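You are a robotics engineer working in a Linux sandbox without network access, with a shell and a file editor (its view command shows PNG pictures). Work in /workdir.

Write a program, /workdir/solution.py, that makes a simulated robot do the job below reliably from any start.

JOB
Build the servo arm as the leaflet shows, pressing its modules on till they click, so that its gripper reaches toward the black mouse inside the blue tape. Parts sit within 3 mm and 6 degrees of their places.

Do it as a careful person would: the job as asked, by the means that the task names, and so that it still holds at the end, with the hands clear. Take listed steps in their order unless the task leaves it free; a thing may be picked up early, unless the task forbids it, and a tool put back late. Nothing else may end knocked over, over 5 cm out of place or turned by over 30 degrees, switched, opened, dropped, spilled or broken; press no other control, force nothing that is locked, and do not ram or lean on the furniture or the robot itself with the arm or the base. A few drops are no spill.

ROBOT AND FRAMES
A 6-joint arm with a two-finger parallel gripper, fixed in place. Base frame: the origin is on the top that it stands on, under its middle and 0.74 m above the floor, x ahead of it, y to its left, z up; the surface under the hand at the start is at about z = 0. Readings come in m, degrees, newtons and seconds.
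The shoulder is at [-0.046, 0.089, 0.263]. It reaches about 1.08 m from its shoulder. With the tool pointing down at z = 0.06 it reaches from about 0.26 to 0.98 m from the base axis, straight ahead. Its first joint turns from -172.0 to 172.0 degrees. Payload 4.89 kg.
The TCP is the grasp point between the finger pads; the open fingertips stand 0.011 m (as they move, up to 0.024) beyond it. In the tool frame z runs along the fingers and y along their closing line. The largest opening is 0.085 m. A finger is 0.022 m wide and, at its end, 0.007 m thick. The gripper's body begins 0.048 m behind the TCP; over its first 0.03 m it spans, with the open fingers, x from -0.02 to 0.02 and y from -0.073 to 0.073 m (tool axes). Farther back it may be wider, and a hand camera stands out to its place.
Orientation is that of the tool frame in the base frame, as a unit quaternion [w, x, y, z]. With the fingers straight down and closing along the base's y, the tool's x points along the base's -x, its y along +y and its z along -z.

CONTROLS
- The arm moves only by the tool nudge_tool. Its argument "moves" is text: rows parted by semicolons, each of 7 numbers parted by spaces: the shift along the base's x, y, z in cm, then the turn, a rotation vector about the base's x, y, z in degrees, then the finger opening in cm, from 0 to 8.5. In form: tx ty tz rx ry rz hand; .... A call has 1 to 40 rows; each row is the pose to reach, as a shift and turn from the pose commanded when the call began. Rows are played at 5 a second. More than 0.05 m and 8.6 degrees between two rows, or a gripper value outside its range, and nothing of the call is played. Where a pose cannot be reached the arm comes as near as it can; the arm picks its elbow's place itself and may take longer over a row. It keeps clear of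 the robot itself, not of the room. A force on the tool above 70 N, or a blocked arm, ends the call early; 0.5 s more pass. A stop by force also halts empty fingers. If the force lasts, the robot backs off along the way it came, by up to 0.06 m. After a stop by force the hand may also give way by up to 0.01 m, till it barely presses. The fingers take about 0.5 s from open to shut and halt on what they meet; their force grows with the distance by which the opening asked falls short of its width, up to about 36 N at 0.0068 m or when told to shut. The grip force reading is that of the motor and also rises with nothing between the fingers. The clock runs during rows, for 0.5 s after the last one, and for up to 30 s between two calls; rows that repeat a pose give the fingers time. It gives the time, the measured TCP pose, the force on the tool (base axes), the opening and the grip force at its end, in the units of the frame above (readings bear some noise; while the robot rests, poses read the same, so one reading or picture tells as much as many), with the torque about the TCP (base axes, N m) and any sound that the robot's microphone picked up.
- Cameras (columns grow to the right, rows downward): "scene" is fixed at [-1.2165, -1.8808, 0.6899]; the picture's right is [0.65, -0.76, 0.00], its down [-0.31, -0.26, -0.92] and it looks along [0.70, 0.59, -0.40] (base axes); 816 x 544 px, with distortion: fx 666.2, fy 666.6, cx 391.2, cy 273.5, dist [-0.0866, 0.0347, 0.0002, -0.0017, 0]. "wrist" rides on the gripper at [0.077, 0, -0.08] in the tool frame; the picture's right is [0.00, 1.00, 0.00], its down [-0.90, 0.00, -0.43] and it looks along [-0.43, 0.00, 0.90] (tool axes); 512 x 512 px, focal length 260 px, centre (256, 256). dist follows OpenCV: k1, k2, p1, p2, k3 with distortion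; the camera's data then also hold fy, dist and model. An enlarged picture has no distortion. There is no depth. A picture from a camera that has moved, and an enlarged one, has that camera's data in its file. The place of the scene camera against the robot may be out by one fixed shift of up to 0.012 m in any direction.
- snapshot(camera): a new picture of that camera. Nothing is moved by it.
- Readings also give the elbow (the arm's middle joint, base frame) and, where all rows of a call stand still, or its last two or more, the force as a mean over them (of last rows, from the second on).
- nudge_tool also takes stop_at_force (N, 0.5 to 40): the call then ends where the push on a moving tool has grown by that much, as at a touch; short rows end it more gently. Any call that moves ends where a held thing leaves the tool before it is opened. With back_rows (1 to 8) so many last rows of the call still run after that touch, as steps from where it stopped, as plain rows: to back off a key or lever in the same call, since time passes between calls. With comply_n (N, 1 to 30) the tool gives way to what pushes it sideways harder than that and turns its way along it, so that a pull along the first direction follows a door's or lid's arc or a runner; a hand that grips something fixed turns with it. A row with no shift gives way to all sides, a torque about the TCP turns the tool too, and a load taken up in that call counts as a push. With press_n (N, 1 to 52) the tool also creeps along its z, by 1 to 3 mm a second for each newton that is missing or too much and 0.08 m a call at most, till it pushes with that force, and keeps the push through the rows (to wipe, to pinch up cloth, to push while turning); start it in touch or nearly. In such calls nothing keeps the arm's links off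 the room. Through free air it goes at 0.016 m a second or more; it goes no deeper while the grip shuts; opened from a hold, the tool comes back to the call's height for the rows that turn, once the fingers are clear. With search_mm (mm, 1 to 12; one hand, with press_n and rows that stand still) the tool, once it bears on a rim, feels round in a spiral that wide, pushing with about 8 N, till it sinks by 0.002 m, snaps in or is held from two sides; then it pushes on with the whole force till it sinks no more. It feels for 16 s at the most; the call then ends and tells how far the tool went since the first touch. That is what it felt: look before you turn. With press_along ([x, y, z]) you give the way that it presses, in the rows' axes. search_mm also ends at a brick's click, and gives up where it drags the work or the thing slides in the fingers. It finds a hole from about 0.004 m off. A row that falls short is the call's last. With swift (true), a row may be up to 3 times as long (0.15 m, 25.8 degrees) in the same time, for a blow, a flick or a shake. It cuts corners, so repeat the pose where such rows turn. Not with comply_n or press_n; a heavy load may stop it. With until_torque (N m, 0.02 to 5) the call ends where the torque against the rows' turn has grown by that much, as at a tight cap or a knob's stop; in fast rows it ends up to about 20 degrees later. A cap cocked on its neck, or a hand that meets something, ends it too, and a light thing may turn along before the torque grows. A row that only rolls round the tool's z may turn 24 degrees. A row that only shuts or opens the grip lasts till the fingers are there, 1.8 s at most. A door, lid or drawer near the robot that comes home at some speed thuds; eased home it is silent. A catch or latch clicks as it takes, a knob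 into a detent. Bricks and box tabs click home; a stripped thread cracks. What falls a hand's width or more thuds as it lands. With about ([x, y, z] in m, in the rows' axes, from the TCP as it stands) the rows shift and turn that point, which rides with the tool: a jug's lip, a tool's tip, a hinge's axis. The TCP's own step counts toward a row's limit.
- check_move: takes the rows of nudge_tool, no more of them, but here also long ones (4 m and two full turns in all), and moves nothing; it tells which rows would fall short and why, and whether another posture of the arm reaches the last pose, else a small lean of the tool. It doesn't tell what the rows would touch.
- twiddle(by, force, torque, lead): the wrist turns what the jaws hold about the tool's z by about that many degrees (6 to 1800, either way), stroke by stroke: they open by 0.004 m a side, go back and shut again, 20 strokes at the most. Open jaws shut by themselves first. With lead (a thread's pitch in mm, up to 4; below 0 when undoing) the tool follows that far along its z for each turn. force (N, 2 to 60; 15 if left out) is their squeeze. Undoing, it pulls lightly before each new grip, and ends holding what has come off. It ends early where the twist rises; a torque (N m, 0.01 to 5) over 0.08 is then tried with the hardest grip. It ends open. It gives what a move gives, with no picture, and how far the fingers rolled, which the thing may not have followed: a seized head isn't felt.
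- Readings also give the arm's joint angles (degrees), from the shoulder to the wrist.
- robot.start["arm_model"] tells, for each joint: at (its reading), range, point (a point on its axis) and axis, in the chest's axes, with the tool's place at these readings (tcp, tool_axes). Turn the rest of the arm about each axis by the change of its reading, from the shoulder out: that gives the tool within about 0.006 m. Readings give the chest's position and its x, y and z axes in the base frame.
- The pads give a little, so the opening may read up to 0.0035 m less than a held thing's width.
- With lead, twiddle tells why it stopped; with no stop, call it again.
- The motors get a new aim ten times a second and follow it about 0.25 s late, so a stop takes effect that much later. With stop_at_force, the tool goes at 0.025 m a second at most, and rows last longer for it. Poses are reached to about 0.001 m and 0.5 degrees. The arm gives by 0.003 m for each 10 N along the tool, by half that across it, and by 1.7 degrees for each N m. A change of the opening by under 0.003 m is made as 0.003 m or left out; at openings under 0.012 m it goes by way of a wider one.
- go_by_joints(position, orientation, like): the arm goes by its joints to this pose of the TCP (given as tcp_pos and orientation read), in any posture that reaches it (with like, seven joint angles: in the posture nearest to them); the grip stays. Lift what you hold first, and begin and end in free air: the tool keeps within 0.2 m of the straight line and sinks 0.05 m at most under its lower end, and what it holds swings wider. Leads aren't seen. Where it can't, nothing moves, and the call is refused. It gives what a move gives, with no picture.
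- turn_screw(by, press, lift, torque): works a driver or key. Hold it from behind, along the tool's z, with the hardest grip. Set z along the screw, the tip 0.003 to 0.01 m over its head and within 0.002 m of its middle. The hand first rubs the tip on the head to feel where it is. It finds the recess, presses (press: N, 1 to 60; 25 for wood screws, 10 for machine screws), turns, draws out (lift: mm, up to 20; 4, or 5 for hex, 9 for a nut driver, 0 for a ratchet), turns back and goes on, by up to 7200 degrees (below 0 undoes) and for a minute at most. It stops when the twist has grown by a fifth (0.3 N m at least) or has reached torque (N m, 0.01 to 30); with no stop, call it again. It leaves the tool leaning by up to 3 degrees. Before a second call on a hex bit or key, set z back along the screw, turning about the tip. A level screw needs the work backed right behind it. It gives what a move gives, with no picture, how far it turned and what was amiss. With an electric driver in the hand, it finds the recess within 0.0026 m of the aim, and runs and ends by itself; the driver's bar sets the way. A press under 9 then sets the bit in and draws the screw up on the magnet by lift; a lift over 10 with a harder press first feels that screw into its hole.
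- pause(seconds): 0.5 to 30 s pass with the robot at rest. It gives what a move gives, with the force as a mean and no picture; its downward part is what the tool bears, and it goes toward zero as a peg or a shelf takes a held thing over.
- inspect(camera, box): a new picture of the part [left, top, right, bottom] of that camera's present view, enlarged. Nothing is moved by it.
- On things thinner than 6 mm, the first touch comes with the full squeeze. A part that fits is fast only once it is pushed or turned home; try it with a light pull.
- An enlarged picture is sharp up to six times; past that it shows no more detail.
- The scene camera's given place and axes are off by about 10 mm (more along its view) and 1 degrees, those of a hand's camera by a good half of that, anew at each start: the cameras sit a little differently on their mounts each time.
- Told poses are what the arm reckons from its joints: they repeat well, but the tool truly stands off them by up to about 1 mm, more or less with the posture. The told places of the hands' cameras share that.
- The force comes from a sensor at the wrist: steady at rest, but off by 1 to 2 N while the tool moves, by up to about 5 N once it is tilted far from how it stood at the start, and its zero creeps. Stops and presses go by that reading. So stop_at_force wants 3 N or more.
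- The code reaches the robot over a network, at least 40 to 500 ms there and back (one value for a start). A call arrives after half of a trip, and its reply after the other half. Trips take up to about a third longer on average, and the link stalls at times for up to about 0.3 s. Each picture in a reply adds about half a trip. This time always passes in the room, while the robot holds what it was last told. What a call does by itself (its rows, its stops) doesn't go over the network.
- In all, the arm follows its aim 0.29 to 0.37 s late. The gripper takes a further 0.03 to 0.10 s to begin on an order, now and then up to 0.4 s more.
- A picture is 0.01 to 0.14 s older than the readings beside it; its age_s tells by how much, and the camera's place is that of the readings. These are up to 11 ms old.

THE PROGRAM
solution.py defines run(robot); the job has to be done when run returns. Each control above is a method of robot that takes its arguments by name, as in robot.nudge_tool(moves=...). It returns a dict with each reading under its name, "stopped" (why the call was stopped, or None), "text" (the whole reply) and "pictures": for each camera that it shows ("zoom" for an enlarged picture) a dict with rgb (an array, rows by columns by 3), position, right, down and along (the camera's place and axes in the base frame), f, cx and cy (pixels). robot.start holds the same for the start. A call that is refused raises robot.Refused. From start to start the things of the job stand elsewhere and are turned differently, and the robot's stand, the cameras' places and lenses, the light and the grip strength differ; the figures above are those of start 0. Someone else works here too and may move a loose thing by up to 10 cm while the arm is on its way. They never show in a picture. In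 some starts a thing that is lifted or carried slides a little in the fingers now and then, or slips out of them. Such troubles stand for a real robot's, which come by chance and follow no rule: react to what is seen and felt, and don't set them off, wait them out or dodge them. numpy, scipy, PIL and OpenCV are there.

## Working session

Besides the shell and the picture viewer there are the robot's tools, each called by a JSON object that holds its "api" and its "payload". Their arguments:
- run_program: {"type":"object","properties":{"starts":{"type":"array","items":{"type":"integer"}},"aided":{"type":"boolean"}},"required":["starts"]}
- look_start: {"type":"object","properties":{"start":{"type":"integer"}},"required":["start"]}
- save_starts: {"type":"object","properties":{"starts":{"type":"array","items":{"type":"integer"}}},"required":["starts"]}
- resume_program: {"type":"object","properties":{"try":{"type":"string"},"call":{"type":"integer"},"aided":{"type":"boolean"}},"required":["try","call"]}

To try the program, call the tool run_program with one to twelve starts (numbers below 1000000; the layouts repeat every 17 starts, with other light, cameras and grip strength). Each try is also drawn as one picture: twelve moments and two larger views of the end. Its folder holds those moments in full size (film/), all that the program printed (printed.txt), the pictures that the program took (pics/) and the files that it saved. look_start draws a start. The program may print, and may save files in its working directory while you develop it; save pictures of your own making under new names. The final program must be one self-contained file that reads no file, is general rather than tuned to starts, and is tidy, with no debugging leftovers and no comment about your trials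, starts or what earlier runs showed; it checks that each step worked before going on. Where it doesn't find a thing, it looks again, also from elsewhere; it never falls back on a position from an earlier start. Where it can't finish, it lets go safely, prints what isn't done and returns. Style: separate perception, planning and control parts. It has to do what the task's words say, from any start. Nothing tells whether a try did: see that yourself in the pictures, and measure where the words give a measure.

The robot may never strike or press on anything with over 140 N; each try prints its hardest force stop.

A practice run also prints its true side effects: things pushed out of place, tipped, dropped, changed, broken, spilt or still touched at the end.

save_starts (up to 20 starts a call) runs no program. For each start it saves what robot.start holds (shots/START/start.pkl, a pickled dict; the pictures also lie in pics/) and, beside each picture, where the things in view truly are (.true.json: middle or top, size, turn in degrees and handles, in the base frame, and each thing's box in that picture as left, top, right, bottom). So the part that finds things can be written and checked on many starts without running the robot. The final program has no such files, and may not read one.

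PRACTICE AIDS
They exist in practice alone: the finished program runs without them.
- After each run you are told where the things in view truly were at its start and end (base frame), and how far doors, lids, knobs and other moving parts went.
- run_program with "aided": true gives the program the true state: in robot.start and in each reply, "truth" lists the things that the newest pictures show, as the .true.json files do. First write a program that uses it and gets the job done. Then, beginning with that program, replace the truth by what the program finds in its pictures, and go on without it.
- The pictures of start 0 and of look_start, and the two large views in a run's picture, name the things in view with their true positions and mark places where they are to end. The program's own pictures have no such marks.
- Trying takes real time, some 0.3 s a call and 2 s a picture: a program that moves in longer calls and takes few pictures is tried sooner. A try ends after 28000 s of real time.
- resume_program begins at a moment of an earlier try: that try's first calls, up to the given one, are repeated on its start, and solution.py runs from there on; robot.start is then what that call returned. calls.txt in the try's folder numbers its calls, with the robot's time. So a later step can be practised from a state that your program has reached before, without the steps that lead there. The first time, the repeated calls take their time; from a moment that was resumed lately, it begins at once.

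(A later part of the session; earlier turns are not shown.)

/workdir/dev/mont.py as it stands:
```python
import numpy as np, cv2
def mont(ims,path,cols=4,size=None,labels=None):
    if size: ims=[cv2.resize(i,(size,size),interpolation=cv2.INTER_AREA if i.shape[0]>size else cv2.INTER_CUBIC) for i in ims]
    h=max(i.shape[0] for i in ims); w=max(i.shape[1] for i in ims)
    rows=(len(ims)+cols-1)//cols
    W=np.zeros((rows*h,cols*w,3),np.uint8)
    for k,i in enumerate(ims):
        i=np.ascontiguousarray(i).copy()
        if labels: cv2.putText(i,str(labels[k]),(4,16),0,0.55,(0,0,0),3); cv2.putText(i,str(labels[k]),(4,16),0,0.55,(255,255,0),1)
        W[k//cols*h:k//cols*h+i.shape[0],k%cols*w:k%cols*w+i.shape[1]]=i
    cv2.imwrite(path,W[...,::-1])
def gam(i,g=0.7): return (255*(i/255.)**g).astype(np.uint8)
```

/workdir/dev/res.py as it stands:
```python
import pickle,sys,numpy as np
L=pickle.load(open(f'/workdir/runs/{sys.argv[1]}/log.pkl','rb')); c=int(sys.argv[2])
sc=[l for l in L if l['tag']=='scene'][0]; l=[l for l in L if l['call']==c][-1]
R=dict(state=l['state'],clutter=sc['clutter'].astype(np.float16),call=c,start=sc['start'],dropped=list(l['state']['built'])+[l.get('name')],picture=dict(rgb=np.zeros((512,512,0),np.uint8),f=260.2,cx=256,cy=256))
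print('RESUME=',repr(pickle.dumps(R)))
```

```bash
cd /workdir && wc -l src/*.py && cat src/40_planning.py
```

```text
   284 src/10_geometry.py
   163 src/20_kit.py
   254 src/30_edges.py
   271 src/35_search.py
   209 src/37_survey.py
   694 src/40_planning.py
   140 src/50_control.py
   497 src/60_job.py
  2512 total


# ======================================================================================
# Planning
# ======================================================================================

HOVER = 60.0                # how far before a grasp the hand stops to look
PLAY = 1.2                  # by how much a socket can turn on its peg
STANDING = 0.9995           # the cosine of the tilt up to which a part counts as upright


class Kinematics:
    """The arm's joint angles and links for a tool pose, with the elbow up and the wrist down."""

    def __init__(self, start):
        model = start['arm_model']
        points, axes = np.array(model['point']) * 1000, np.array(model['axis'])
        side = axes[1]
        self.shoulder = np.array(start['chest position']) * 1000 + points[0]
        self.offset = (points[6] - points[0]) @ side
        self.upper, self.fore = (np.linalg.norm(np.cross(points[b] - points[a], side)) for a, b in ((1, 3), (3, 4)))
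        self.wrist = abs((points[6] - points[4]) @ axes[5])
        self.hand = (np.array(model['tcp']) * 1000 - points[5]) @ axes[6]
        self.limits = np.delete(np.array(model['range']), 2, axis=0) + [3, -3]
        self.limits[1, 0] = -13         # the elbow stays out of the space behind the robot
        self.limits[2] = (9, 157)
        self.limits[4] = (25, 155)

    def solve(self, tool):
        """Joint angles and the links as (end, end, radius); None where the pose is out of reach."""
        along = tool[:3, 2]
        centre = tool[:3, 3] - self.hand * along
        x, y, _ = centre - self.shoulder
        if np.hypot(x, y) < self.offset + 12:
            return None
        swing = np.degrees(np.arctan2(y, x) - np.arcsin(self.offset / np.hypot(x, y)))
        ahead, side = heading(swing), heading(swing + 90)
        stub = unit(np.array([-along[2] * side[1], along[2] * side[0], along[0] * side[1] - along[1] * side[0]]))
        knuckle = centre - self.wrist * stub
        out, up = (knuckle - self.shoulder) @ ahead, knuckle[2] - self.shoulder[2]
        cosine = (out ** 2 + up ** 2 - self.upper ** 2 - self.fore ** 2) / (2 * self.upper * self.fore)
        if abs(cosine) > 1:
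            return None
        bend = np.arccos(cosine)
        lean = np.arctan2(out, up) - np.arctan2(self.fore * np.sin(bend), self.upper + self.fore * cosine)
        pitch = lean + bend - np.arctan2(-stub[2], stub @ ahead)
        roll = np.arctan2(tool[:3, 1] @ stub, -tool[:3, 0] @ stub)
        joints = np.r_[swing, np.degrees([lean, bend, pitch, np.arccos(np.clip(along @ side, -1, 1)), roll])]
        if (joints < self.limits[:, 0]).any() or (joints > self.limits[:, 1]).any():
            return None
        elbow = self.shoulder + self.upper * (ahead * np.sin(lean) + np.array(Z) * np.cos(lean))
        aside = self.offset * side
        links = [(self.shoulder + aside, elbow + aside, 62), (elbow, elbow + aside, 62), (elbow, knuckle - aside, 50),
                 (knuckle - aside - 20 * side, knuckle, 46), (knuckle - 25 * stub, centre, 44),
                 (centre - 25 * along, centre + 90 * along, 44)]
        return joints, links

    def reaches(self, tool):
        return self.solve(tool) is not None

    def eased(self, tool, roll):
        """A pose close by that takes the joints away from their ends."""
        outward = unit((tool[:3, 3] - self.shoulder) * (1, 1, 0))
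        shift = 12 * outward * np.sign(600 - (tool[:3, 3] - self.shoulder) @ outward)
        return shifted(tool, shift) @ pose(yaw=np.clip(roll, -165, 165) - roll)

    def roll(self, tool):
        return self.solve(tool)[0][5]

    def bearing(self, point):
        return np.degrees(np.arctan2(point[1] - self.shoulder[1], point[0] - self.shoulder[0]))

    def coordinates(self, tool):
        """Bearing, radius, height, lean (x, y) and yaw; the yaw follows the last joint's winding."""
        x, y, _ = tool[:3, 3] - self.shoulder
        along = tool[:3, 2]
        lean = unit([along[1], -along[0], 0]) * np.degrees(np.arccos(np.clip(-along[2], -1, 1)))
        bearing, yaw = np.degrees(np.arctan2(y, x)), yaw_of(turn(-lean) @ tool[:3, :3] @ DOWNWARD)
        solved = self.solve(tool)
        wound = solved[0][0] - solved[0][5] if solved else bearing
        return np.array([bearing, np.hypot(x, y), tool[2, 3], lean[0], lean[1], wound + wrap(yaw - wound)])

    def tool_at(self, values):
        bearing, radius, height, lean_x, lean_y, yaw = values
        place = np.r_[self.shoulder[:2] + radius * heading(bearing)[:2], height]
        return pose(place, turn((lean_x, lean_y, 0)) @ turn((0, 0, yaw)) @ DOWNWARD)


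@dataclass
class Scene:
    """What the robot knows of the table."""
    table: float                                    # the height below which nothing may go
    board: np.ndarray = None
    wall: np.ndarray = None                         # a frame whose y axis points out of the free space
    ground: np.ndarray = None                       # the sides of a region that surely is table
    loose: dict = field(default_factory=dict)       # name of a part: its pose
    built: dict = field(default_factory=dict)       # name of a part: its pose on the board
    fixtures: list = field(default_factory=list)    # (shape, pose)
    clutter: np.ndarray = field(default_factory=lambda: np.zeros((0, 3)))
    barred: list = field(default_factory=list)      # poses of the tool that it could not get to

    def structure(self):
        """The board and the parts on it as (shape, pose) in the board's frame."""
        return [(BOARD, np.eye(4))] + [(PARTS[name].shape, place) for name, place in self.built.items()]

    def assembly(self):
        """The same as one shape."""
        return Shape(*[Solid(solid.material, apply(place, solid.points))
                       for shape, place in self.structure() for solid in shape.solids])

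    def things(self, without=None):
        """All known things as (shape, pose)."""
        found = [(PARTS[name].shape, place) for name, place in self.loose.items() if name != without] + self.fixtures
        if self.board is not None:
            found += [(shape, self.board @ place) for shape, place in self.structure()]
        return found

    def around(self, point, distance, without=None):
        """The known things that come within about a distance of a point, seen from above."""
        return [(shape, place) for shape, place in self.things(without)
                if np.linalg.norm((apply(place, shape.middle) - point)[:2]) < distance + shape.radius]

    def floors(self, spot, reach):
        """The levels near a spot on which a dropped part may lie, as (middle, reach)."""
        tops = collections.defaultdict(list)
        for solid in self.assembly().solids:
            corners = apply(self.board, solid.points)
            if np.linalg.norm((corners - spot)[:, :2], axis=1).min() < reach or not tops:
                tops[round((solid.high[2] - DECK) / 14)].append(corners)
        found = [(np.r_[spot[:2], self.table], reach)]
        for level, corners in tops.items():
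            low, high = (pick(np.concatenate(corners), 0)[:2] for pick in (np.min, np.max))
            low, high = np.maximum(low - 15, spot[:2] - reach), np.minimum(high + 15, spot[:2] + reach)
            if (low < high).all():
                found.append((np.r_[(low + high) / 2, self.table + DECK + 14 * level], (high - low).max() / 2))
        return found

    def levels(self, point):
        """The heights of the table, and of the board if it lies near a point."""
        over_board = (np.abs(apply(inverse(self.board), point)[:2]) < BOARD.high[:2] + 20).all()
        return [self.table] + [self.table + DECK] * int(over_board)

    def cloud(self, without=None):
        return np.concatenate([apply(place, surface(shape)) for shape, place in self.things(without)] + [self.clutter])

    def before(self, name):
        """The scene as it will be when it is a part's turn."""
        done = list(PARTS)[:list(PARTS).index(name)]
        return replace(self, built={**{other: pose(PARTS[other].seat) for other in done}, **self.built},
                       loose={other: place for other, place in self.loose.items() if other not in done})

    def enclose(self):
        """Bounds the free space by the leaflets' backs, and takes what lies between the known things for table."""
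        corners = np.concatenate([apply(place, shape.corners) for shape, place in self.things()])
        self.wall = self.board @ pose((0, max(apply(inverse(self.board), corners)[:, 1].max(), 380), 0))
        feet = np.concatenate([apply(place, shape.corners) for shape, place in self.things() if shape is not LEAFLET])
        self.ground = ConvexHull(feet[:, :2]).equations

    def note(self, name, place):
        """Takes in where a part was found; what was taken for clutter there is that part."""
        self.loose[name] = place
        lifted = np.c_[self.clutter[:, :2], np.full(len(self.clutter), apply(place, PARTS[name].shape.middle)[2])]
        self.clutter = self.clutter[PARTS[name].shape.gap(apply(inverse(place), lifted)) > 16]

    def true_seat(self, name, seat):
        """A part's seat as the part under it really stands; the play of their joint takes up some of a twist."""
        part = PARTS[name]
        if not part.parent:
            return seat
        under = self.built[part.parent]
        twist = wrap(yaw_of(under), PARTS[part.parent].period)
        error = under @ inverse(pose(PARTS[part.parent].seat, yaw=yaw_of(under) - twist))
        return spun(error @ seat, part.mate, -np.clip(twist, -PLAY, PLAY))

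    def in_the_way(self, name):
        """The loose parts that lie where a part is to go."""
        seated = [(PARTS[name].shape, self.board @ pose(PARTS[name].seat))]
        return [other for other, place in self.loose.items()
                if other != name and overlaps(PARTS[other].shape, place, seated, -4.0)]

    def bars(self, tool):
        return any(is_near(tool, other, 12, 8) for other in self.barred)


def box_gaps(boxes, points):
    """The least distance from each box to some points."""
    if not len(points):
        return np.full(len(boxes), np.inf)
    outside = np.maximum(boxes[:, None, 0] - points, points - boxes[:, None, 1])
    return (np.sqrt((np.maximum(outside, 0) ** 2).sum(2)) + np.minimum(outside.max(2), 0)).min(1)


def distances_to_line(points, first, second):
    share = np.clip((points - first) @ (second - first) / ((second - first) ** 2).sum(), 0, 1)
    return np.linalg.norm(points - first - share[:, None] * (second - first), axis=1)


CORNERS = np.array(list(itertools.product((0, 1), repeat=3)))


def box_corners(boxes, frame):
    return apply(frame, boxes[:, CORNERS, np.arange(3)])


def lowest(boxes, frame):
    return box_corners(boxes, frame)[..., 2].min()


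@dataclass
class Load:
    """A part in the fingers."""
    name: str
    width: float            # between the pads
    hold: np.ndarray        # the part's pose in the tool's frame

    @property
    def shape(self):
        return PARTS[self.name].shape


class Space:
    """Tells how far the hand, its load and the arm keep from the things on the table."""

    def __init__(self, kinematics, scene, without=None):
        self.kinematics, self.scene, self.table = kinematics, scene, scene.table
        cloud = scene.cloud(without)
        self.points = cloud[cloud[:, 0].argsort()]
        self.columns = self.points.T.copy()
        tall = cloud[cloud[:, 2] > 45]
        self.tall = tall[np.unique(np.round(tall / 10), axis=0, return_index=True)[1]]

    def near(self, boxes, frame, within):
        """The least gap between some boxes and the things, counted up to a limit."""
        bounds = np.array([boxes[:, 0].min(0) - within, boxes[:, 1].max(0) + within])
        corners = box_corners(bounds[None], frame)[0]
        low, high = corners.min(0), corners.max(0)
        slab = slice(*np.searchsorted(self.columns[0], (low[0], high[0])))
        _, y, z = self.columns[:, slab]
        local = (self.points[slab][(y > low[1]) & (y < high[1]) & (z > low[2]) & (z < high[2])] - frame[:3, 3]) @ frame[:3, :3]
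        return min(box_gaps(boxes, local[((local > bounds[0]) & (local < bounds[1])).all(1)]).min(), within)

    def room(self, tool, opening, load=None, within=30.0):
        """The least gap, counted up to a limit; below zero where the pose is blocked or out of reach."""
        solved = self.kinematics.solve(tool)
        if solved is None:
            return -100.0
        boxes = hand_boxes(opening)
        if lowest(boxes[:2], tool) < self.table + 1.2:
            return -100.0
        gap = min(self.near(boxes[:6], tool, within), self.near(boxes[6:], tool, within),
                  lowest(boxes[4:], tool) - self.table)
        if self.scene.wall is not None:
            gap = min(gap, -box_corners(boxes, inverse(self.scene.wall) @ tool)[..., 1].max())
        for first, second, radius in solved[1][2:]:
            gap = min(gap, min(first[2], second[2]) - radius - self.table)
        for first, second, radius in solved[1]:
            if len(self.tall) and min(first[2], second[2]) - radius - within < self.tall[:, 2].max():
                gap = min(gap, distances_to_line(self.tall, first, second).min() - radius - 6)
        if load is not None:
            place = tool @ load.hold
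            gap = min(gap, self.near(load.shape.bounds, place, within), foot(load.shape, place)[2] - self.table)
        return gap

    def sees(self, eye, spot):
        """Whether nothing tall stands between an eye and a spot."""
        return not len(self.tall) or distances_to_line(self.tall, spot + 40 * unit(eye - spot), eye).min() > 18

    def room_along(self, tools, opening, load=None, needed=-99.0):
        least = np.inf
        for tool in tools:
            least = min(least, self.room(tool, opening, load))
            if least < needed:
                break
        return least


def straight(first, second, spacing=20.0):
    """Poses on the straight way between two poses, without the first."""
    shift, spin = second[:3, 3] - first[:3, 3], turn_of(second[:3, :3] @ first[:3, :3].T)
    count = int(max(np.linalg.norm(shift) / spacing, np.linalg.norm(spin) / 6)) + 1
    return [pose(first[:3, 3] + shift * k / count, turn(spin * k / count) @ first[:3, :3]) for k in range(1, count + 1)]


def arc(kinematics, first, second, height):
    """Poses that rise to a height, swing over and sink again; lower where the reach demands it."""
    start, goal = kinematics.coordinates(first), kinematics.coordinates(second)
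    change = goal - start
    length = np.hypot(np.radians(change[0]) * max(start[1], goal[1]), change[1])
    count = int(max(length / 22, (abs(change[5]) + np.hypot(*change[3:5])) / 6)) + 1
< truncated lines 300-421 >
...alues in (x, z)] for face in faces])
    low, high = bounds[:, :, 0].max(0), bounds[:, :, 1].min(0)
    size, lever = np.linalg.norm(np.maximum(high - low, 0), axis=0), np.linalg.norm(low + high, axis=0) / 2
    costs = (30 + 1.5 * lever) / np.maximum(size, 1) + np.maximum(4 - floor_gaps[good], 0) / 2
    firm = (high - low > -0.5).all(0) & (size > 6) & (lever < 4 * size)
    return sorted(zip(costs[firm], widths[good][firm], spots[good][firm]), key=score)


def stretches(values):
    """The ranges along the closing line that are tried: all of a part, or the two ends of a long one."""
    low, high = values.min() - 20, values.max() + 20
    return [(low, high)] if high - low < 150 else [(low, low + 70), (high - 70, high)]


def closing_lines(part, up, rough):
    """The lines along which the fingers may close on a part, each with the width that it must have, if any."""
    if rough:
        return [(heading(angle) @ laid(part.shape, up)[:3, :3], None) for angle in range(0, 180, 15)]
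    lines = [(np.array(line, float), None) for line in (X, Y, Z)]
    if part.round_piece:
        axis, diameter = part.round_piece
        lines += [(turn(np.multiply(axis, angle)) @ Y, diameter) for angle in range(15, 180, 15) if angle != 90]
    return [(line, wanted) for line, wanted in lines if abs(line @ up) < 0.6]


@functools.cache
def grips(name, up, rough):
    """All ways to hold a part that lies with some direction up: (cost, width, the tool's pose in its frame).

    Rough grips need not be square to its faces; they are good only for dragging it.
    """
    part, up, found = PARTS[name], unit(up), []
    for (closing, wanted), lean in itertools.product(closing_lines(part, up, rough), np.arange(-67.5, 68, 7.5)):
        axes = finger_axes(closing, up, lean)
        points = (surface(part.shape) - part.shape.centroid) @ axes
        for low, high in stretches(points[:, 1]):
            piece, chosen = points[(points[:, 1] > low) & (points[:, 1] < high)], []
            for cost, width, spot in pad_places(piece, up @ axes, 6.0 if rough else 0.3):
                fits = abs(width - (wanted or width)) < 1 and low + 12 < spot[1] - width / 2 < high - 12 - width
                if fits and len(chosen) < 5 and all(np.linalg.norm(spot - other) > 9 for other in chosen):
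                    chosen.append(spot)
                    tool = pose(part.shape.centroid, axes) @ pose(spot - (0, 0, tip_reach(width)))
                    cost += lean_cost(lean) + 5 * abs(closing @ up) + abs(spot[1]) / 10
                    found += [(cost, width, tool @ pose(yaw=yaw)) for yaw in (0, 180)]
    return sorted(found, key=score)


def grips_at(name, place, rough=False):
    return [(cost, width, place @ tool) for cost, width, tool in grips(name, tuple(place[2, :3].round(2)), rough)]


@dataclass
class Pick:
    """How to take a part: the tool's pose, the opening on the way in, and the gap that leaves."""
    load: Load
    tool: np.ndarray
    opening: float
    room: float
    rough: bool = False

    @property
    def hover(self):
        return self.tool @ pose((0, 0, -HOVER))


def plan_pick(space, name, place, width, tool):
    """The best opening for taking a part with the tool at a pose; None if the hand has no room."""
    if not space.kinematics.reaches(tool) or space.scene.bars(tool):
        return None
    own = apply(inverse(tool) @ place, surface(PARTS[name].shape))
    shut_room = space.room(tool, width)
    if shut_room < 1 or box_gaps(hand_boxes(width)[2:], own).min() < 0:
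        return None
    best, way = None, [tool @ pose((0, 0, -back)) for back in (0, 15, 35, HOVER)]
    for extra in (18, 12, 8, 5):
        opening = min(width + extra, FULL_OPENING)
        swept = hand_boxes(opening)
        swept[:, 0, 2] -= HOVER
        if box_gaps(swept, own).min() < 1.5:
            continue
        room = min(space.room_along(way, opening, needed=1.0), shut_room, extra / 2)
        if room > 1.0 and (best is None or room > best.room):
            best = Pick(Load(name, width, inverse(tool) @ place), tool, opening, room)
        if room >= extra / 2:
            break
    return best


def seat_room(space, load, seat):
    """The hand's room as it puts a load on its seat, opens and draws back."""
    tool = space.scene.board @ seat @ inverse(load.hold)
    way = [tool, shifted(tool, (0, 0, 20)), shifted(tool, (0, 0, 50)), tool @ pose((0, 0, -HOVER))]
    return -1.0 if space.scene.bars(tool) else space.room_along(way, load.width + 8, needed=0.8)


def seatings(space, name, place):
    """Ways to take and seat a standing part with the tool upright: (cost, pick, the part's pose on the board)."""
    part = PARTS[name]
    turns = [(spin, 1) for spin in np.arange(0, 360, part.period)] if part.period < 180 else [(0, 1), (0, -1)]
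    for (rank, pinch), (spin, flip) in itertools.product(enumerate(part.pinches), turns):
        start = place @ pose(yaw=spin)
        pick = plan_pick(space, name, start, pinch.width, pinch_pose(pinch, start, flip))
        end_spins = [spin] if part.shape.words else np.arange(0, 360, max(part.period, 90))
        for seat in [pose(part.seat, yaw=end_spin) for end_spin in end_spins if pick]:
            room = seat_room(space, pick.load, seat)
            if room < 0.8:
                continue
            tool = space.scene.board @ seat @ inverse(pick.load.hold)
            rolls = np.array([space.kinematics.roll(pick.tool), space.kinematics.roll(tool)])
            cost = abs(rolls[0] - rolls[1]) / 200 + np.maximum(abs(rolls) - 160, 0).sum() / 2
            cost -= min(pick.room, 7) + 0.5 * min(room, 4) + 0.1 * space.room(shifted(tool, (0, 0, 45)), pinch.width + 8)
            cost += 1.5 * rank * (not part.round_piece) + max(abs(rolls[1]) - 120, 0) * part.keyed_unseen
            yield cost, pick, seat


def plan_seating(space, name, place):
    """The best way to take a part to its seat: (pick, the part's pose on the board), or None."""
    if place[2, 2] < STANDING:
        return None
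    best = min(seatings(space, name, place), key=score, default=None)
    if best is None and not PARTS[name].clicks and len(space.scene.built) > list(PARTS).index(name):
        return plan_slipping_in(space, name, place)
    return best and best[1:]


def plan_slipping_in(space, name, place):
    """Like plan_seating, but with the tool leaning, for a part that has to go back under the built arm."""
    seat = pose(PARTS[name].seat)
    for _, width, tool in grips_at(name, place):
        if seat_room(space, Load(name, width, inverse(tool) @ place), seat) > 2:
            pick = plan_pick(space, name, place, width, tool)
            if pick:
                return pick, seat
    return None


def free_spots(space, shape, near, count=24):
    """Spots on the table with room for a shape; best are the roomy ones near a point and in easy reach."""
    scene = space.scene
    spots = Grid.about(scene.board, 640, 20.0).all_points().reshape(-1, 3)
    spots = spots[(spots[:, :2] @ scene.ground[:, :2].T + scene.ground[:, 2]).max(1) < 0]
    clear = KDTree(space.points[:, :2]).query(spots[:, :2])[0] - (shape.high - shape.low)[:2].min() / 2
    radius = np.linalg.norm((spots - space.kinematics.shoulder)[:, :2], axis=1)
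    cost = np.linalg.norm(spots - near, axis=1) / 90 - np.minimum(clear, 65) / 9 + np.maximum(abs(radius - 620) - 230, 0) / 25
    chosen = []
    for spot in spots[clear > 18][np.argsort(cost[clear > 18])]:
        if len(chosen) < count and all(np.linalg.norm(spot - other) > 45 for other in chosen):
            chosen.append(spot)
    return chosen


def improves(before, after):
    """Whether a part has come much nearer to standing, by the cosines of its tilts."""
    return after > min(before + 0.2, 0.99)


def best_release(load, standing):
    """How best to let a load go on the table so that it stands, or comes nearer to it: (cost, up, up at rest)."""
    ups, ends = topples(load.shape)
    seen = ups @ load.hold[:3, :3].T
    floor = (apply(load.hold, load.shape.corners) @ seen.T).min(0)
    gaps = [(box_corners(hand_boxes(load.width + extra), np.eye(4)) @ seen.T).min(1) - floor for extra in (0, 12)]
    gaps = np.minimum(*gaps)
    tipping = angle_between(ups, ends)
    costs = 7 * (1 - ends[:, 2]) + 4 * (ends[:, 2] < 0.99) + 20 * ~improves(standing, ends[:, 2])
    costs += (tipping > 1) * (3 + tipping / 7) + lean_cost(angle_between(seen, -np.array(Z))) + 5 * np.abs(seen[:, 1])
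    able = (gaps[:4].min(0) > 1.8) & (gaps[4:].min(0) > 5) & (seen[:, 2] < -0.38) & (np.abs(seen[:, 1]) < 0.72)
    best = np.where(able & (ends[:, 2] > standing - 0.2), costs, np.inf)
    return best.min(), ups[best.argmin()], ends[best.argmin()]


def transfers(space, name, place):
    """Ways to take a part and let it go nearer to standing, about the best first: (pick, up, up at rest)."""
    options = []
    for cost, width, tool in grips_at(name, place):
        if space.kinematics.reaches(tool):
            more, up, end = best_release(Load(name, width, inverse(tool) @ place), place[2, 2])
            options += [(cost + more, width, tool, up, end)] * int(np.isfinite(more))
    waiting = []
    for cost, width, tool, up, end in sorted(options, key=score):
        while waiting and waiting[0][0] <= cost:
            yield waiting.pop(0)[1:]
        pick = plan_pick(space, name, place, width, tool)
        if pick:
            waiting = sorted(waiting + [(cost + max(6 - pick.room, 0), pick, up, end)], key=score)
    yield from (option[1:] for option in waiting)


def plan_transfer(space, name, place, accept):
    """Takes a part and lays it down elsewhere: (pick, (its pose when let go, its pose at rest)), or None."""
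    shape, refused = PARTS[name].shape, set()
    spots = free_spots(space, shape, foot(shape, place))
    for pick, up, end in itertools.islice(transfers(space, name, place), 30):
        held, budget = laid(shape, up), 12
        fallen = toppled(shape, held, end)
        for spot in spots:
            options = []
            for there in (pose(spot, yaw=yaw) for yaw in range(0, 360, 30)):
                tool, final = there @ held @ inverse(pick.load.hold), there @ fallen
                key = (*spot, *final[:2, :3].round(1).ravel())
                if key in refused or space.scene.bars(tool) or not space.kinematics.reaches(tool):
                    continue
                clear = min(space.near(shape.bounds, each, 50) for each in (there @ held, final))
                way = [tool @ pose((0, 0, -back)) for back in (0, 30, HOVER)] + [shifted(tool, (0, 0, 30))]
                if clear > 18 and space.room_along(way, pick.load.width + 12, needed=4) >= 4:
                    spun = abs(space.kinematics.roll(tool) - space.kinematics.roll(pick.tool))
                    options.append((spun / 15 - clear, key, there @ held, final))
            for _, key, goal, final in sorted(options, key=score)[:3]:
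                if accept(final):
                    return pick, (goal, final)
                refused.add(key)
                budget -= 1
            if budget <= 0:
                break
    return None


def easy_to_seat(space, name, place):
    return place[2, 2] > STANDING and any(pick.room >= 4 and space.room(pick.hover, pick.opening) >= 15
                                          for _, pick, _ in seatings(space, name, place))


def plan_remedy(kinematics, scene, name):
    """A transfer that brings a part to where it can be seated from, or at least be brought nearer to standing."""
    now, then = Space(kinematics, scene, name), Space(kinematics, scene.before(name), name)

    def accept(place):
        if place[2, 2] > STANDING:
            return easy_to_seat(then, name, place)
        return any(improves(place[2, 2], end[2]) for _, _, end in itertools.islice(transfers(now, name, place), 3))

    return plan_transfer(now, name, scene.loose[name], accept)


def plan_drag(space, name, place):
    """For a part that no firm grip gets at: a rough pick, and the shift that drags it to a better spot."""
    shape, ground, spot = PARTS[name].shape, space.scene.ground, foot(PARTS[name].shape, place)

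    def drawback(shift):
        radius = np.linalg.norm((spot + shift - space.kinematics.shoulder)[:2])
        outside = max((ground[:, :2] @ (spot + shift)[:2] + ground[:, 2]).max(), 0)
        return max(abs(radius - 620) - 200, 0) + 2 * outside - space.near(shape.bounds, shifted(place, shift), 60)

    def steps(start, shift):
        return straight(start, shifted(start, shift), 10)

    needed = space.near(shape.bounds, place, 5) - 1
    shifts = sorted((length * heading(angle) for length in (35, 70) for angle in range(0, 360, 20)), key=drawback)
    shifts = [shift for shift in shifts if drawback(shift) < drawback(np.zeros(3)) - 8
              and all(space.near(shape.bounds, step, 5) >= needed for step in steps(place, shift))]
    for _, width, tool in grips_at(name, place, rough=True) if shifts else ():
        pick = plan_pick(space, name, place, width, tool)
        for shift in shifts if pick else ():
            if space.room_along(steps(tool, shift) + [shifted(pick.hover, shift)], pick.opening, needed=1) > 1:
                return replace(pick, rough=True), shift
    return None


def blocker(kinematics, scene, name):
    """A neighbour that can be moved, and without which a part could be taken; None if there is none."""
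    movable = scene.loose | {other: scene.board @ seat for other, seat in scene.built.items() if not PARTS[other].clicks}
    distances = {other: difference(place, scene.loose[name])[0] for other, place in movable.items() if other != name}
    for other in sorted((other for other in distances if distances[other] < 170), key=distances.get):
        built = {key: seat for key, seat in scene.built.items() if key != other}
        freed = replace(scene, built=built, loose={key: place for key, place in scene.loose.items() if key != other})
        if next(transfers(Space(kinematics, freed, name), name, scene.loose[name]), None) and \
                plan_remedy(kinematics, replace(freed, loose={**scene.loose, other: movable[other]}), other):
            return other
    return None


def plan_push(space, name, place):
    """The tool's pose with its shut fingertips on top of a part, over its socket; None if there is no room."""
    part = PARTS[name]
    above = np.r_[part.mate[:2], part.shape.high[2] + 10]
    top = above - np.array(Z) * part.shape.cast(above, -np.array([Z], float))[0][0]
    own, options = apply(place, surface(part.shape)), []
    for yaw in range(0, 360, 90):
        tool = place @ pose(top, attitude(yaw)) @ pose((0, 0, -tip_reach(0)))
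        proud = -box_gaps(hand_boxes(0), apply(inverse(tool), own)).min()
        room = space.room_along([shifted(tool, (0, 0, up)) for up in (0, 30)], 0)
        if room > 2 and proud < 0.6:
            options.append((room - abs(space.kinematics.roll(tool)) / 30, tool))
    return max(options, key=score)[1] if options else None
```

```bash
cd /workdir && cat dev/dry.py && cat dev/lib.py && cat mk.sh && cat sm.sh
```

```text
exec(open('/workdir/dev/lib.py').read())
import time
def dry(k,sc,verbose=False):
    notes=[]
    def remedy(n):
        r=plan_remedy(k,sc,n)
        if r is None: return False
        notes.append(f'{n}:lean{180-np.degrees(np.arccos(r[0].tool[2,2])):.0f}/w{r[0].load.width:.0f}'); sc.loose[n]=r[1][1]; return True
    for name in PARTS:
        if name not in sc.loose: sc.built[name]=pose(PARTS[name].seat); continue
        for t in range(5):
            if PARTS[name].seat[2]+PARTS[name].shape.high[2]>130:
                for later in [o for o in sc.loose if o!=name]:
                    sp=Space(k,sc.before(later),later)
                    if not easy_to_seat(sp,later,sc.loose[later]) and easy_to_seat(Space(k,sc,later),later,sc.loose[later]) or plan_seating(sp,later,sc.loose[later]) is None: remedy(later)
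            p=plan_seating(Space(k,sc,name),name,sc.loose[name])
            if p: break
            if not remedy(name):
                o=blocker(k,sc,name)
                if o is None or o not in sc.loose or not remedy(o):
                    d=plan_drag(Space(k,sc,name),name,sc.loose[name])
                    if d: notes.append(f'DRAG {name} {d[1]} lean{180-np.degrees(np.arccos(d[0].tool[2,2])):.0f}'); sc.loose[name]=shifted(sc.loose[name],d[1]); continue
                    P=sc.loose[name]; c=apply(P,PARTS[name].shape.middle)
                    notes.append(f'FAIL {name} r{np.linalg.norm((c-k.shoulder)[:2]):.0f} relyaw {wrap(yaw_of(P)-k.bearing(c),180):.0f}'); break
        del sc.loose[name]; sc.built[name]=pose(PARTS[name].seat)
    return notes
if __name__=='__main__':
  for run in sys.argv[1:]:
    L=pickle.load(open(f'/workdir/runs/{run}/log.pkl','rb')); l=[l for l in L if l['tag']=='scene'][0]
    t=time.time(); print(run,dry(Kinematics(l['start']),scene_of(l['state'],l['clutter'])),round(time.time()-t))
import glob,pickle,sys,json,re
import numpy as np,cv2
sys.path.insert(0,'/workdir/dev')
from mont import *
exec(''.join(open(f).read() for f in sorted(glob.glob('/workdir/src/[1-6]*.py'))))
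np.set_printoptions(suppress=True,precision=2,linewidth=200)
NAMES={'arm battery':'battery','black mouse':'mouse','servo controller':'controller','red stop button':'stop button','blue elbow servo':'elbow servo','forearm tube':'forearm','small gripper':'gripper','white camera':'camera'}
def load(run):
    L=pickle.load(open(f'/workdir/runs/{run}/log.pkl','rb')); lens=Lens()
    for l in L:
        if l['tag']=='mount': lens.mount=l['mount']
    for l in L:
        if 'rgb' in l: l['v']=View(dict(rgb=l['rgb'],f=l['f'],cx=l['c'][0],cy=l['c'][1]),l['tool'],l['w'],lens)
    return L,lens
def wire(v,things,img=None,col=(0,255,0),k=1):
    im=cv2.resize(v.rgb if img is None else img,None,fx=k,fy=k,interpolation=cv2.INTER_CUBIC) if img is None else img
    for sh,T in things:
        for s in sh.solids:
            for e in s.edges:
                P=apply(T,e)
                if (apply(inverse(v.frame),P)[:,2]<5).any(): continue
                p=(v.pixels(P)+.5)*k-.5; cv2.line(im,tuple((p[0]*16).astype(int)),tuple((p[1]*16).astype(int)),col,1,cv2.LINE_AA,4)
    return im
def dots(v,sh,T,others=(),k=1,img=None,col=(0,255,0)):
    im=cv2.resize(v.rgb,None,fx=k,fy=k,interpolation=cv2.INTER_CUBIC) if img is None else img
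    o=outline(v,sh,T,others)
    for p in (o.pixels+.5)*k-.5: cv2.circle(im,tuple((p*16).astype(int)),14,col,-1,cv2.LINE_AA,4)
    return im
def start_of(s): return pickle.load(open(f'/workdir/shots/{s}/start.pkl','rb'))
def layout(s):
    out={}; on=False
    for line in open('/workdir/layouts.txt'):
        m=re.match(r'== start (\d+)',line)
        if not line.startswith('    '): on=bool(m) and int(m.group(1))==s; continue
        m=re.match(r'\s+(.+?)\s+(\[.*?\]) (\[.*?\]) (\S+)',line)
        if on and m: out[NAMES.get(m.group(1),m.group(1))]=(np.array(json.loads(m.group(2)))*1000,np.array(json.loads(m.group(3)))*1000,float(m.group(4)))
    return out
def tpose(o,shape): return pose((o[0][0],o[0][1],0),yaw=o[2])@pose((-shape.middle[0],-shape.middle[1],0))
def truth_of(L):
    T=[l for l in L if l['tag']=='truth'][0]['truth']
    sh=lambda n: PARTS[n].shape if n in PARTS else STAND if 'stand' in n else LEAFLET if 'leaflet' in n else BOARD if 'base board' in n else None
    return {n:tpose((np.array(o['centre'])*1000,0,o['yaw']),sh(n)) for n,o in T.items() if sh(n)}
def show(f):
    f=np.moveaxis(f,0,-1)
    return np.hstack([np.clip(128+np.dstack([f[...,1]*.8-f[...,2]*.4,f[...,2]*.8,-f[...,1]*.8-f[...,2]*.4])*127-f[...,:1]*128,0,255),np.clip(128+127*np.dstack([f[...,3],f[...,4],-f[...,3]]),0,255)]).astype(np.uint8)
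def load2(run):
    L=pickle.load(open(f'/workdir/runs/{run}/log.pkl','rb')); lens=Lens()
    st=[l for l in L if l['tag']=='scene']; st=(st[0] if st else L[-1])['state']; lens.mount=st['mount']; lens.table=st['colour']
    for l in L:
        if 'jpg' in l: l['v']=View(dict(rgb=cv2.imdecode(l['jpg'],1),f=l['f'],cx=l['c'][0],cy=l['c'][1]),l['tool'],l['w'],lens)
    return L,lens
def scene_of(st,clutter=None):
    s=Scene(st['table'],st['board'],st['wall'],st['ground'],dict(st['loose']),dict(st['built']),[(LEAFLET if k=='L' else STAND,p) for k,p in st['fix']])
    if clutter is not None: s.clutter=clutter
    return s
def tp(l,n):
    o=l['truth'][n]; sh=PARTS[n].shape if n in PARTS else BOARD
    return pose((o['centre'][0]*1000,o['centre'][1]*1000,o['centre'][2]*1000-sh.middle[2]),yaw=o['yaw'])@pose((-sh.middle[0],-sh.middle[1],0))
cd /workdir
case $1 in
 final) cat src/[1-6]*.py > solution.py;;
 survey) (cat src/[1-6]*.py dev/hooks.py; echo "SURVEY_ONLY=True") > solution.py;;
 drop) (cat src/[1-6]*.py dev/hooks.py; echo "DROP=$2") > solution.py;;
 resume) (cat src/[1-6]*.py dev/hooks.py; python dev/res.py $2 $3; echo "DROP=${4:-0}") > solution.py;;
 *) cat src/[1-6]*.py dev/hooks.py > solution.py;;
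esac
python -c "import solution"
# summary of a run's logs
for d in /workdir/runs/$1_start*; do echo "== $d"; grep -E "PRINT|plan_remedy|blocker|SLIP|DROP|seek|study|push_home|search_mm|Trace|missing \['|set_aside" $d/log.txt | grep -v -E "plan_remedy.* tip 0 .*tilt 0 up.*tilt 0 up" | cut -c1-${2:-200} | head -${3:-30}; done
```

```bash
cd /workdir && sed -n 296,425p src/40_planning.py
```

```text
                corners.append(tool)
                break
        else:
            return None
    corners = [first] + corners + [second]
    return [tool for a, b in zip(corners, corners[1:]) if max(difference(a, b)) > 0.01 for tool in straight(a, b, 25)] or [second]


def arcs(space, first, second, opening, load=None, cruise=0.0, margin=22.0):
    """Ways between two poses: those that keep a margin, the lowest first, and then the roomiest of the others."""
    ends = min(space.room(first, opening, load), space.room(second, opening, load))
    needed = min(margin, ends - 1.5)
    least, tight = min(3.0, needed - 1), []
    for height in max(first[2, 3], second[2, 3], cruise) + np.array([0, 25, 50, 80, 115, 150, 200, 260, 330]):
        tools = arc(space.kinematics, first, second, height)
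        if tools is None:
            continue
        between = [tool for tool in tools if min(np.linalg.norm((tool - end)[:2, 3]) for end in (first, second)) > 35]
        room = space.room_along(tools, opening, load, least)
        if room >= needed and space.room_along(between, opening, load, margin) >= margin:
            yield tools
        elif room > least:
            tight.append((room - height / 100, tools))
    yield from (tools for _, tools in sorted(tight, key=score, reverse=True))


def way_out(space, tool, opening, load):
    """Poses that lead from a pose to one from which the hand can rise, if something overhangs it."""
    needed = min(space.room(tool, opening, load), 10) - 1.5
    for distance in (0, 40, 80, 130):
        options = []
        for angle in range(0, 360, 30 if distance else 360):
            way = straight(tool, shifted(tool, distance * (heading(angle) + (0, 0, 0.15))), 10)
            above = [shifted(way[-1], (0, 0, rise)) for rise in range(20, 240, 20)]
            above = list(itertools.takewhile(space.kinematics.reaches, above))
            room = space.room_along(way + above, opening, load, needed)
            if room >= needed:
                options.append((room + space.room(way[-1], opening, load), way))
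        if options:
            return max(options, key=score)[1]
    return [tool]


def routes(space, first, second, opening, load=None, cruise=0.0):
    """Ways between two poses: arcs from one to the other, or else arcs that begin and end a little aside."""
    direct = arcs(space, first, second, opening, load, cruise)
    best = next(direct, None)
    if best is not None:
        yield best
        yield from direct
    else:
        out, back = (way_out(space, end, opening, load) for end in (first, second))
        for between in arcs(space, out[-1], back[-1], opening, load, cruise):
            yield out + between + back[::-1] + [second]


def attitude(yaw, toward=0.0, lean=0.0):
    """The tool's axes: turned by a yaw, and leaning so that the fingers point toward a bearing."""
    return turn(heading(toward - 90) * lean) @ turn((0, 0, yaw)) @ DOWNWARD


def viewpoints(space, lens, spot, distance, yaw, lean, unhidden=False):
    """Free poses from which the camera sees a spot along the fingers.

    Those come first that are nearest to a wished yaw and lean (outward, leftward), both from the spot's bearing.
    """
    bearing = space.kinematics.bearing(spot)
    options = itertools.product((0, 50, -50, 100, -100, 180), range(-40, 41, 10), (-30, -20, 0, 20, 30), (0, 90))
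    for spin, outward, leftward, farther in sorted(
            options, key=lambda o: abs(o[0]) / 4 + np.hypot(o[1] - lean[0], o[2] - lean[1]) + o[3] / 5):
        slant = np.hypot(outward, leftward)
        axes = attitude(bearing + yaw + spin, bearing + np.degrees(np.arctan2(leftward, outward)), slant)
        away = (distance + farther) / np.cos(np.radians(slant)) ** 0.7
        tool = pose(spot - axes[:, 2] * away - axes @ lens.mount[:3, 3], axes)
        if space.room(tool, FULL_OPENING) >= 20 and (not unhidden or space.sees((tool @ lens.mount)[:3, 3], spot)):
            yield tool


def finger_axes(closing, up, lean=0.0):
    """The tool's axes for closing along a line, with the fingers pointing down but for a lean about that line."""
    along = turn(closing * lean) @ unit(closing * (closing @ up) - up)
    return np.c_[np.cross(closing, along), closing, along]


def pinch_pose(pinch, place, flip):
    """The tool's pose for a pinch on a standing part."""
    axes = finger_axes(np.array(pinch.closing, float) * flip, np.array(Z))
    return place @ pose(pinch.point, axes) @ pose((0, 0, pinch.depth - tip_reach(pinch.width)))


def lean_cost(lean):
    return np.abs(lean) / 25 + (lean / 40) ** 2


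def extremes(values, masks):
    """The least and the greatest of some values within each of several masks."""
    return np.array([np.where(masks, values, 1e3).min(-1), np.where(masks, values, -1e3).max(-1)])


def pad_places(points, up, slack):
    """Where the pads would meet two opposite faces of a part that lies on a table: (cost, width, point).

    All is in the tool's axes, about the part's centroid; the point lies between the fingertips.
    The slack is by how much the faces may be out of square.
    """
    x, y, z = points.T
    slides, tips = (grid.ravel() for grid in np.meshgrid(np.arange(x.min() // 5 + 1, x.max() / 5) * 5,
                                                         np.arange(z.min() + 7, z.max() + 8, 3.5)))
    aside, behind = np.abs(x - slides[:, None]), tips[:, None] - z
    met = (aside < 10) & (behind > 1) & (behind < 36)
    sides, inner = extremes(y, (aside < 12.5) & (behind > -1.5)), extremes(y, met & (aside < 6))
    widths, spots = sides[1] - sides[0], np.c_[slides, sides.mean(0), tips]
    floor_gaps = spots @ up - 11 * abs(up[0]) - (widths / 2 + 12) * abs(up[1]) - (points @ up).min()
    good = (np.abs(sides - inner).max(0) < slack) & (widths > 7) & (widths < 74) & (floor_gaps > 2.2)
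    faces = [met[good] & (np.abs(y - side[good, None]) < slack + 0.4) for side in sides]
    bounds = np.array([[extremes(values, face) for values in (x, z)] for face in faces])
    low, high = bounds[:, :, 0].max(0), bounds[:, :, 1].min(0)
    size, lever = np.linalg.norm(np.maximum(high - low, 0), axis=0), np.linalg.norm(low + high, axis=0) / 2
    costs = (30 + 1.5 * lever) / np.maximum(size, 1) + np.maximum(4 - floor_gaps[good], 0) / 2
    firm = (high - low > -0.5).all(0) & (size > 6) & (lever < 4 * size)
    return sorted(zip(costs[firm], widths[good][firm], spots[good][firm]), key=score)


def stretches(values):
    """The ranges along the closing line that are tried: all of a part, or the two ends of a long one."""
    low, high = values.min() - 20, values.max() + 20
    return [(low, high)] if high - low < 150 else [(low, low + 70), (high - 70, high)]


def closing_lines(part, up, rough):
```

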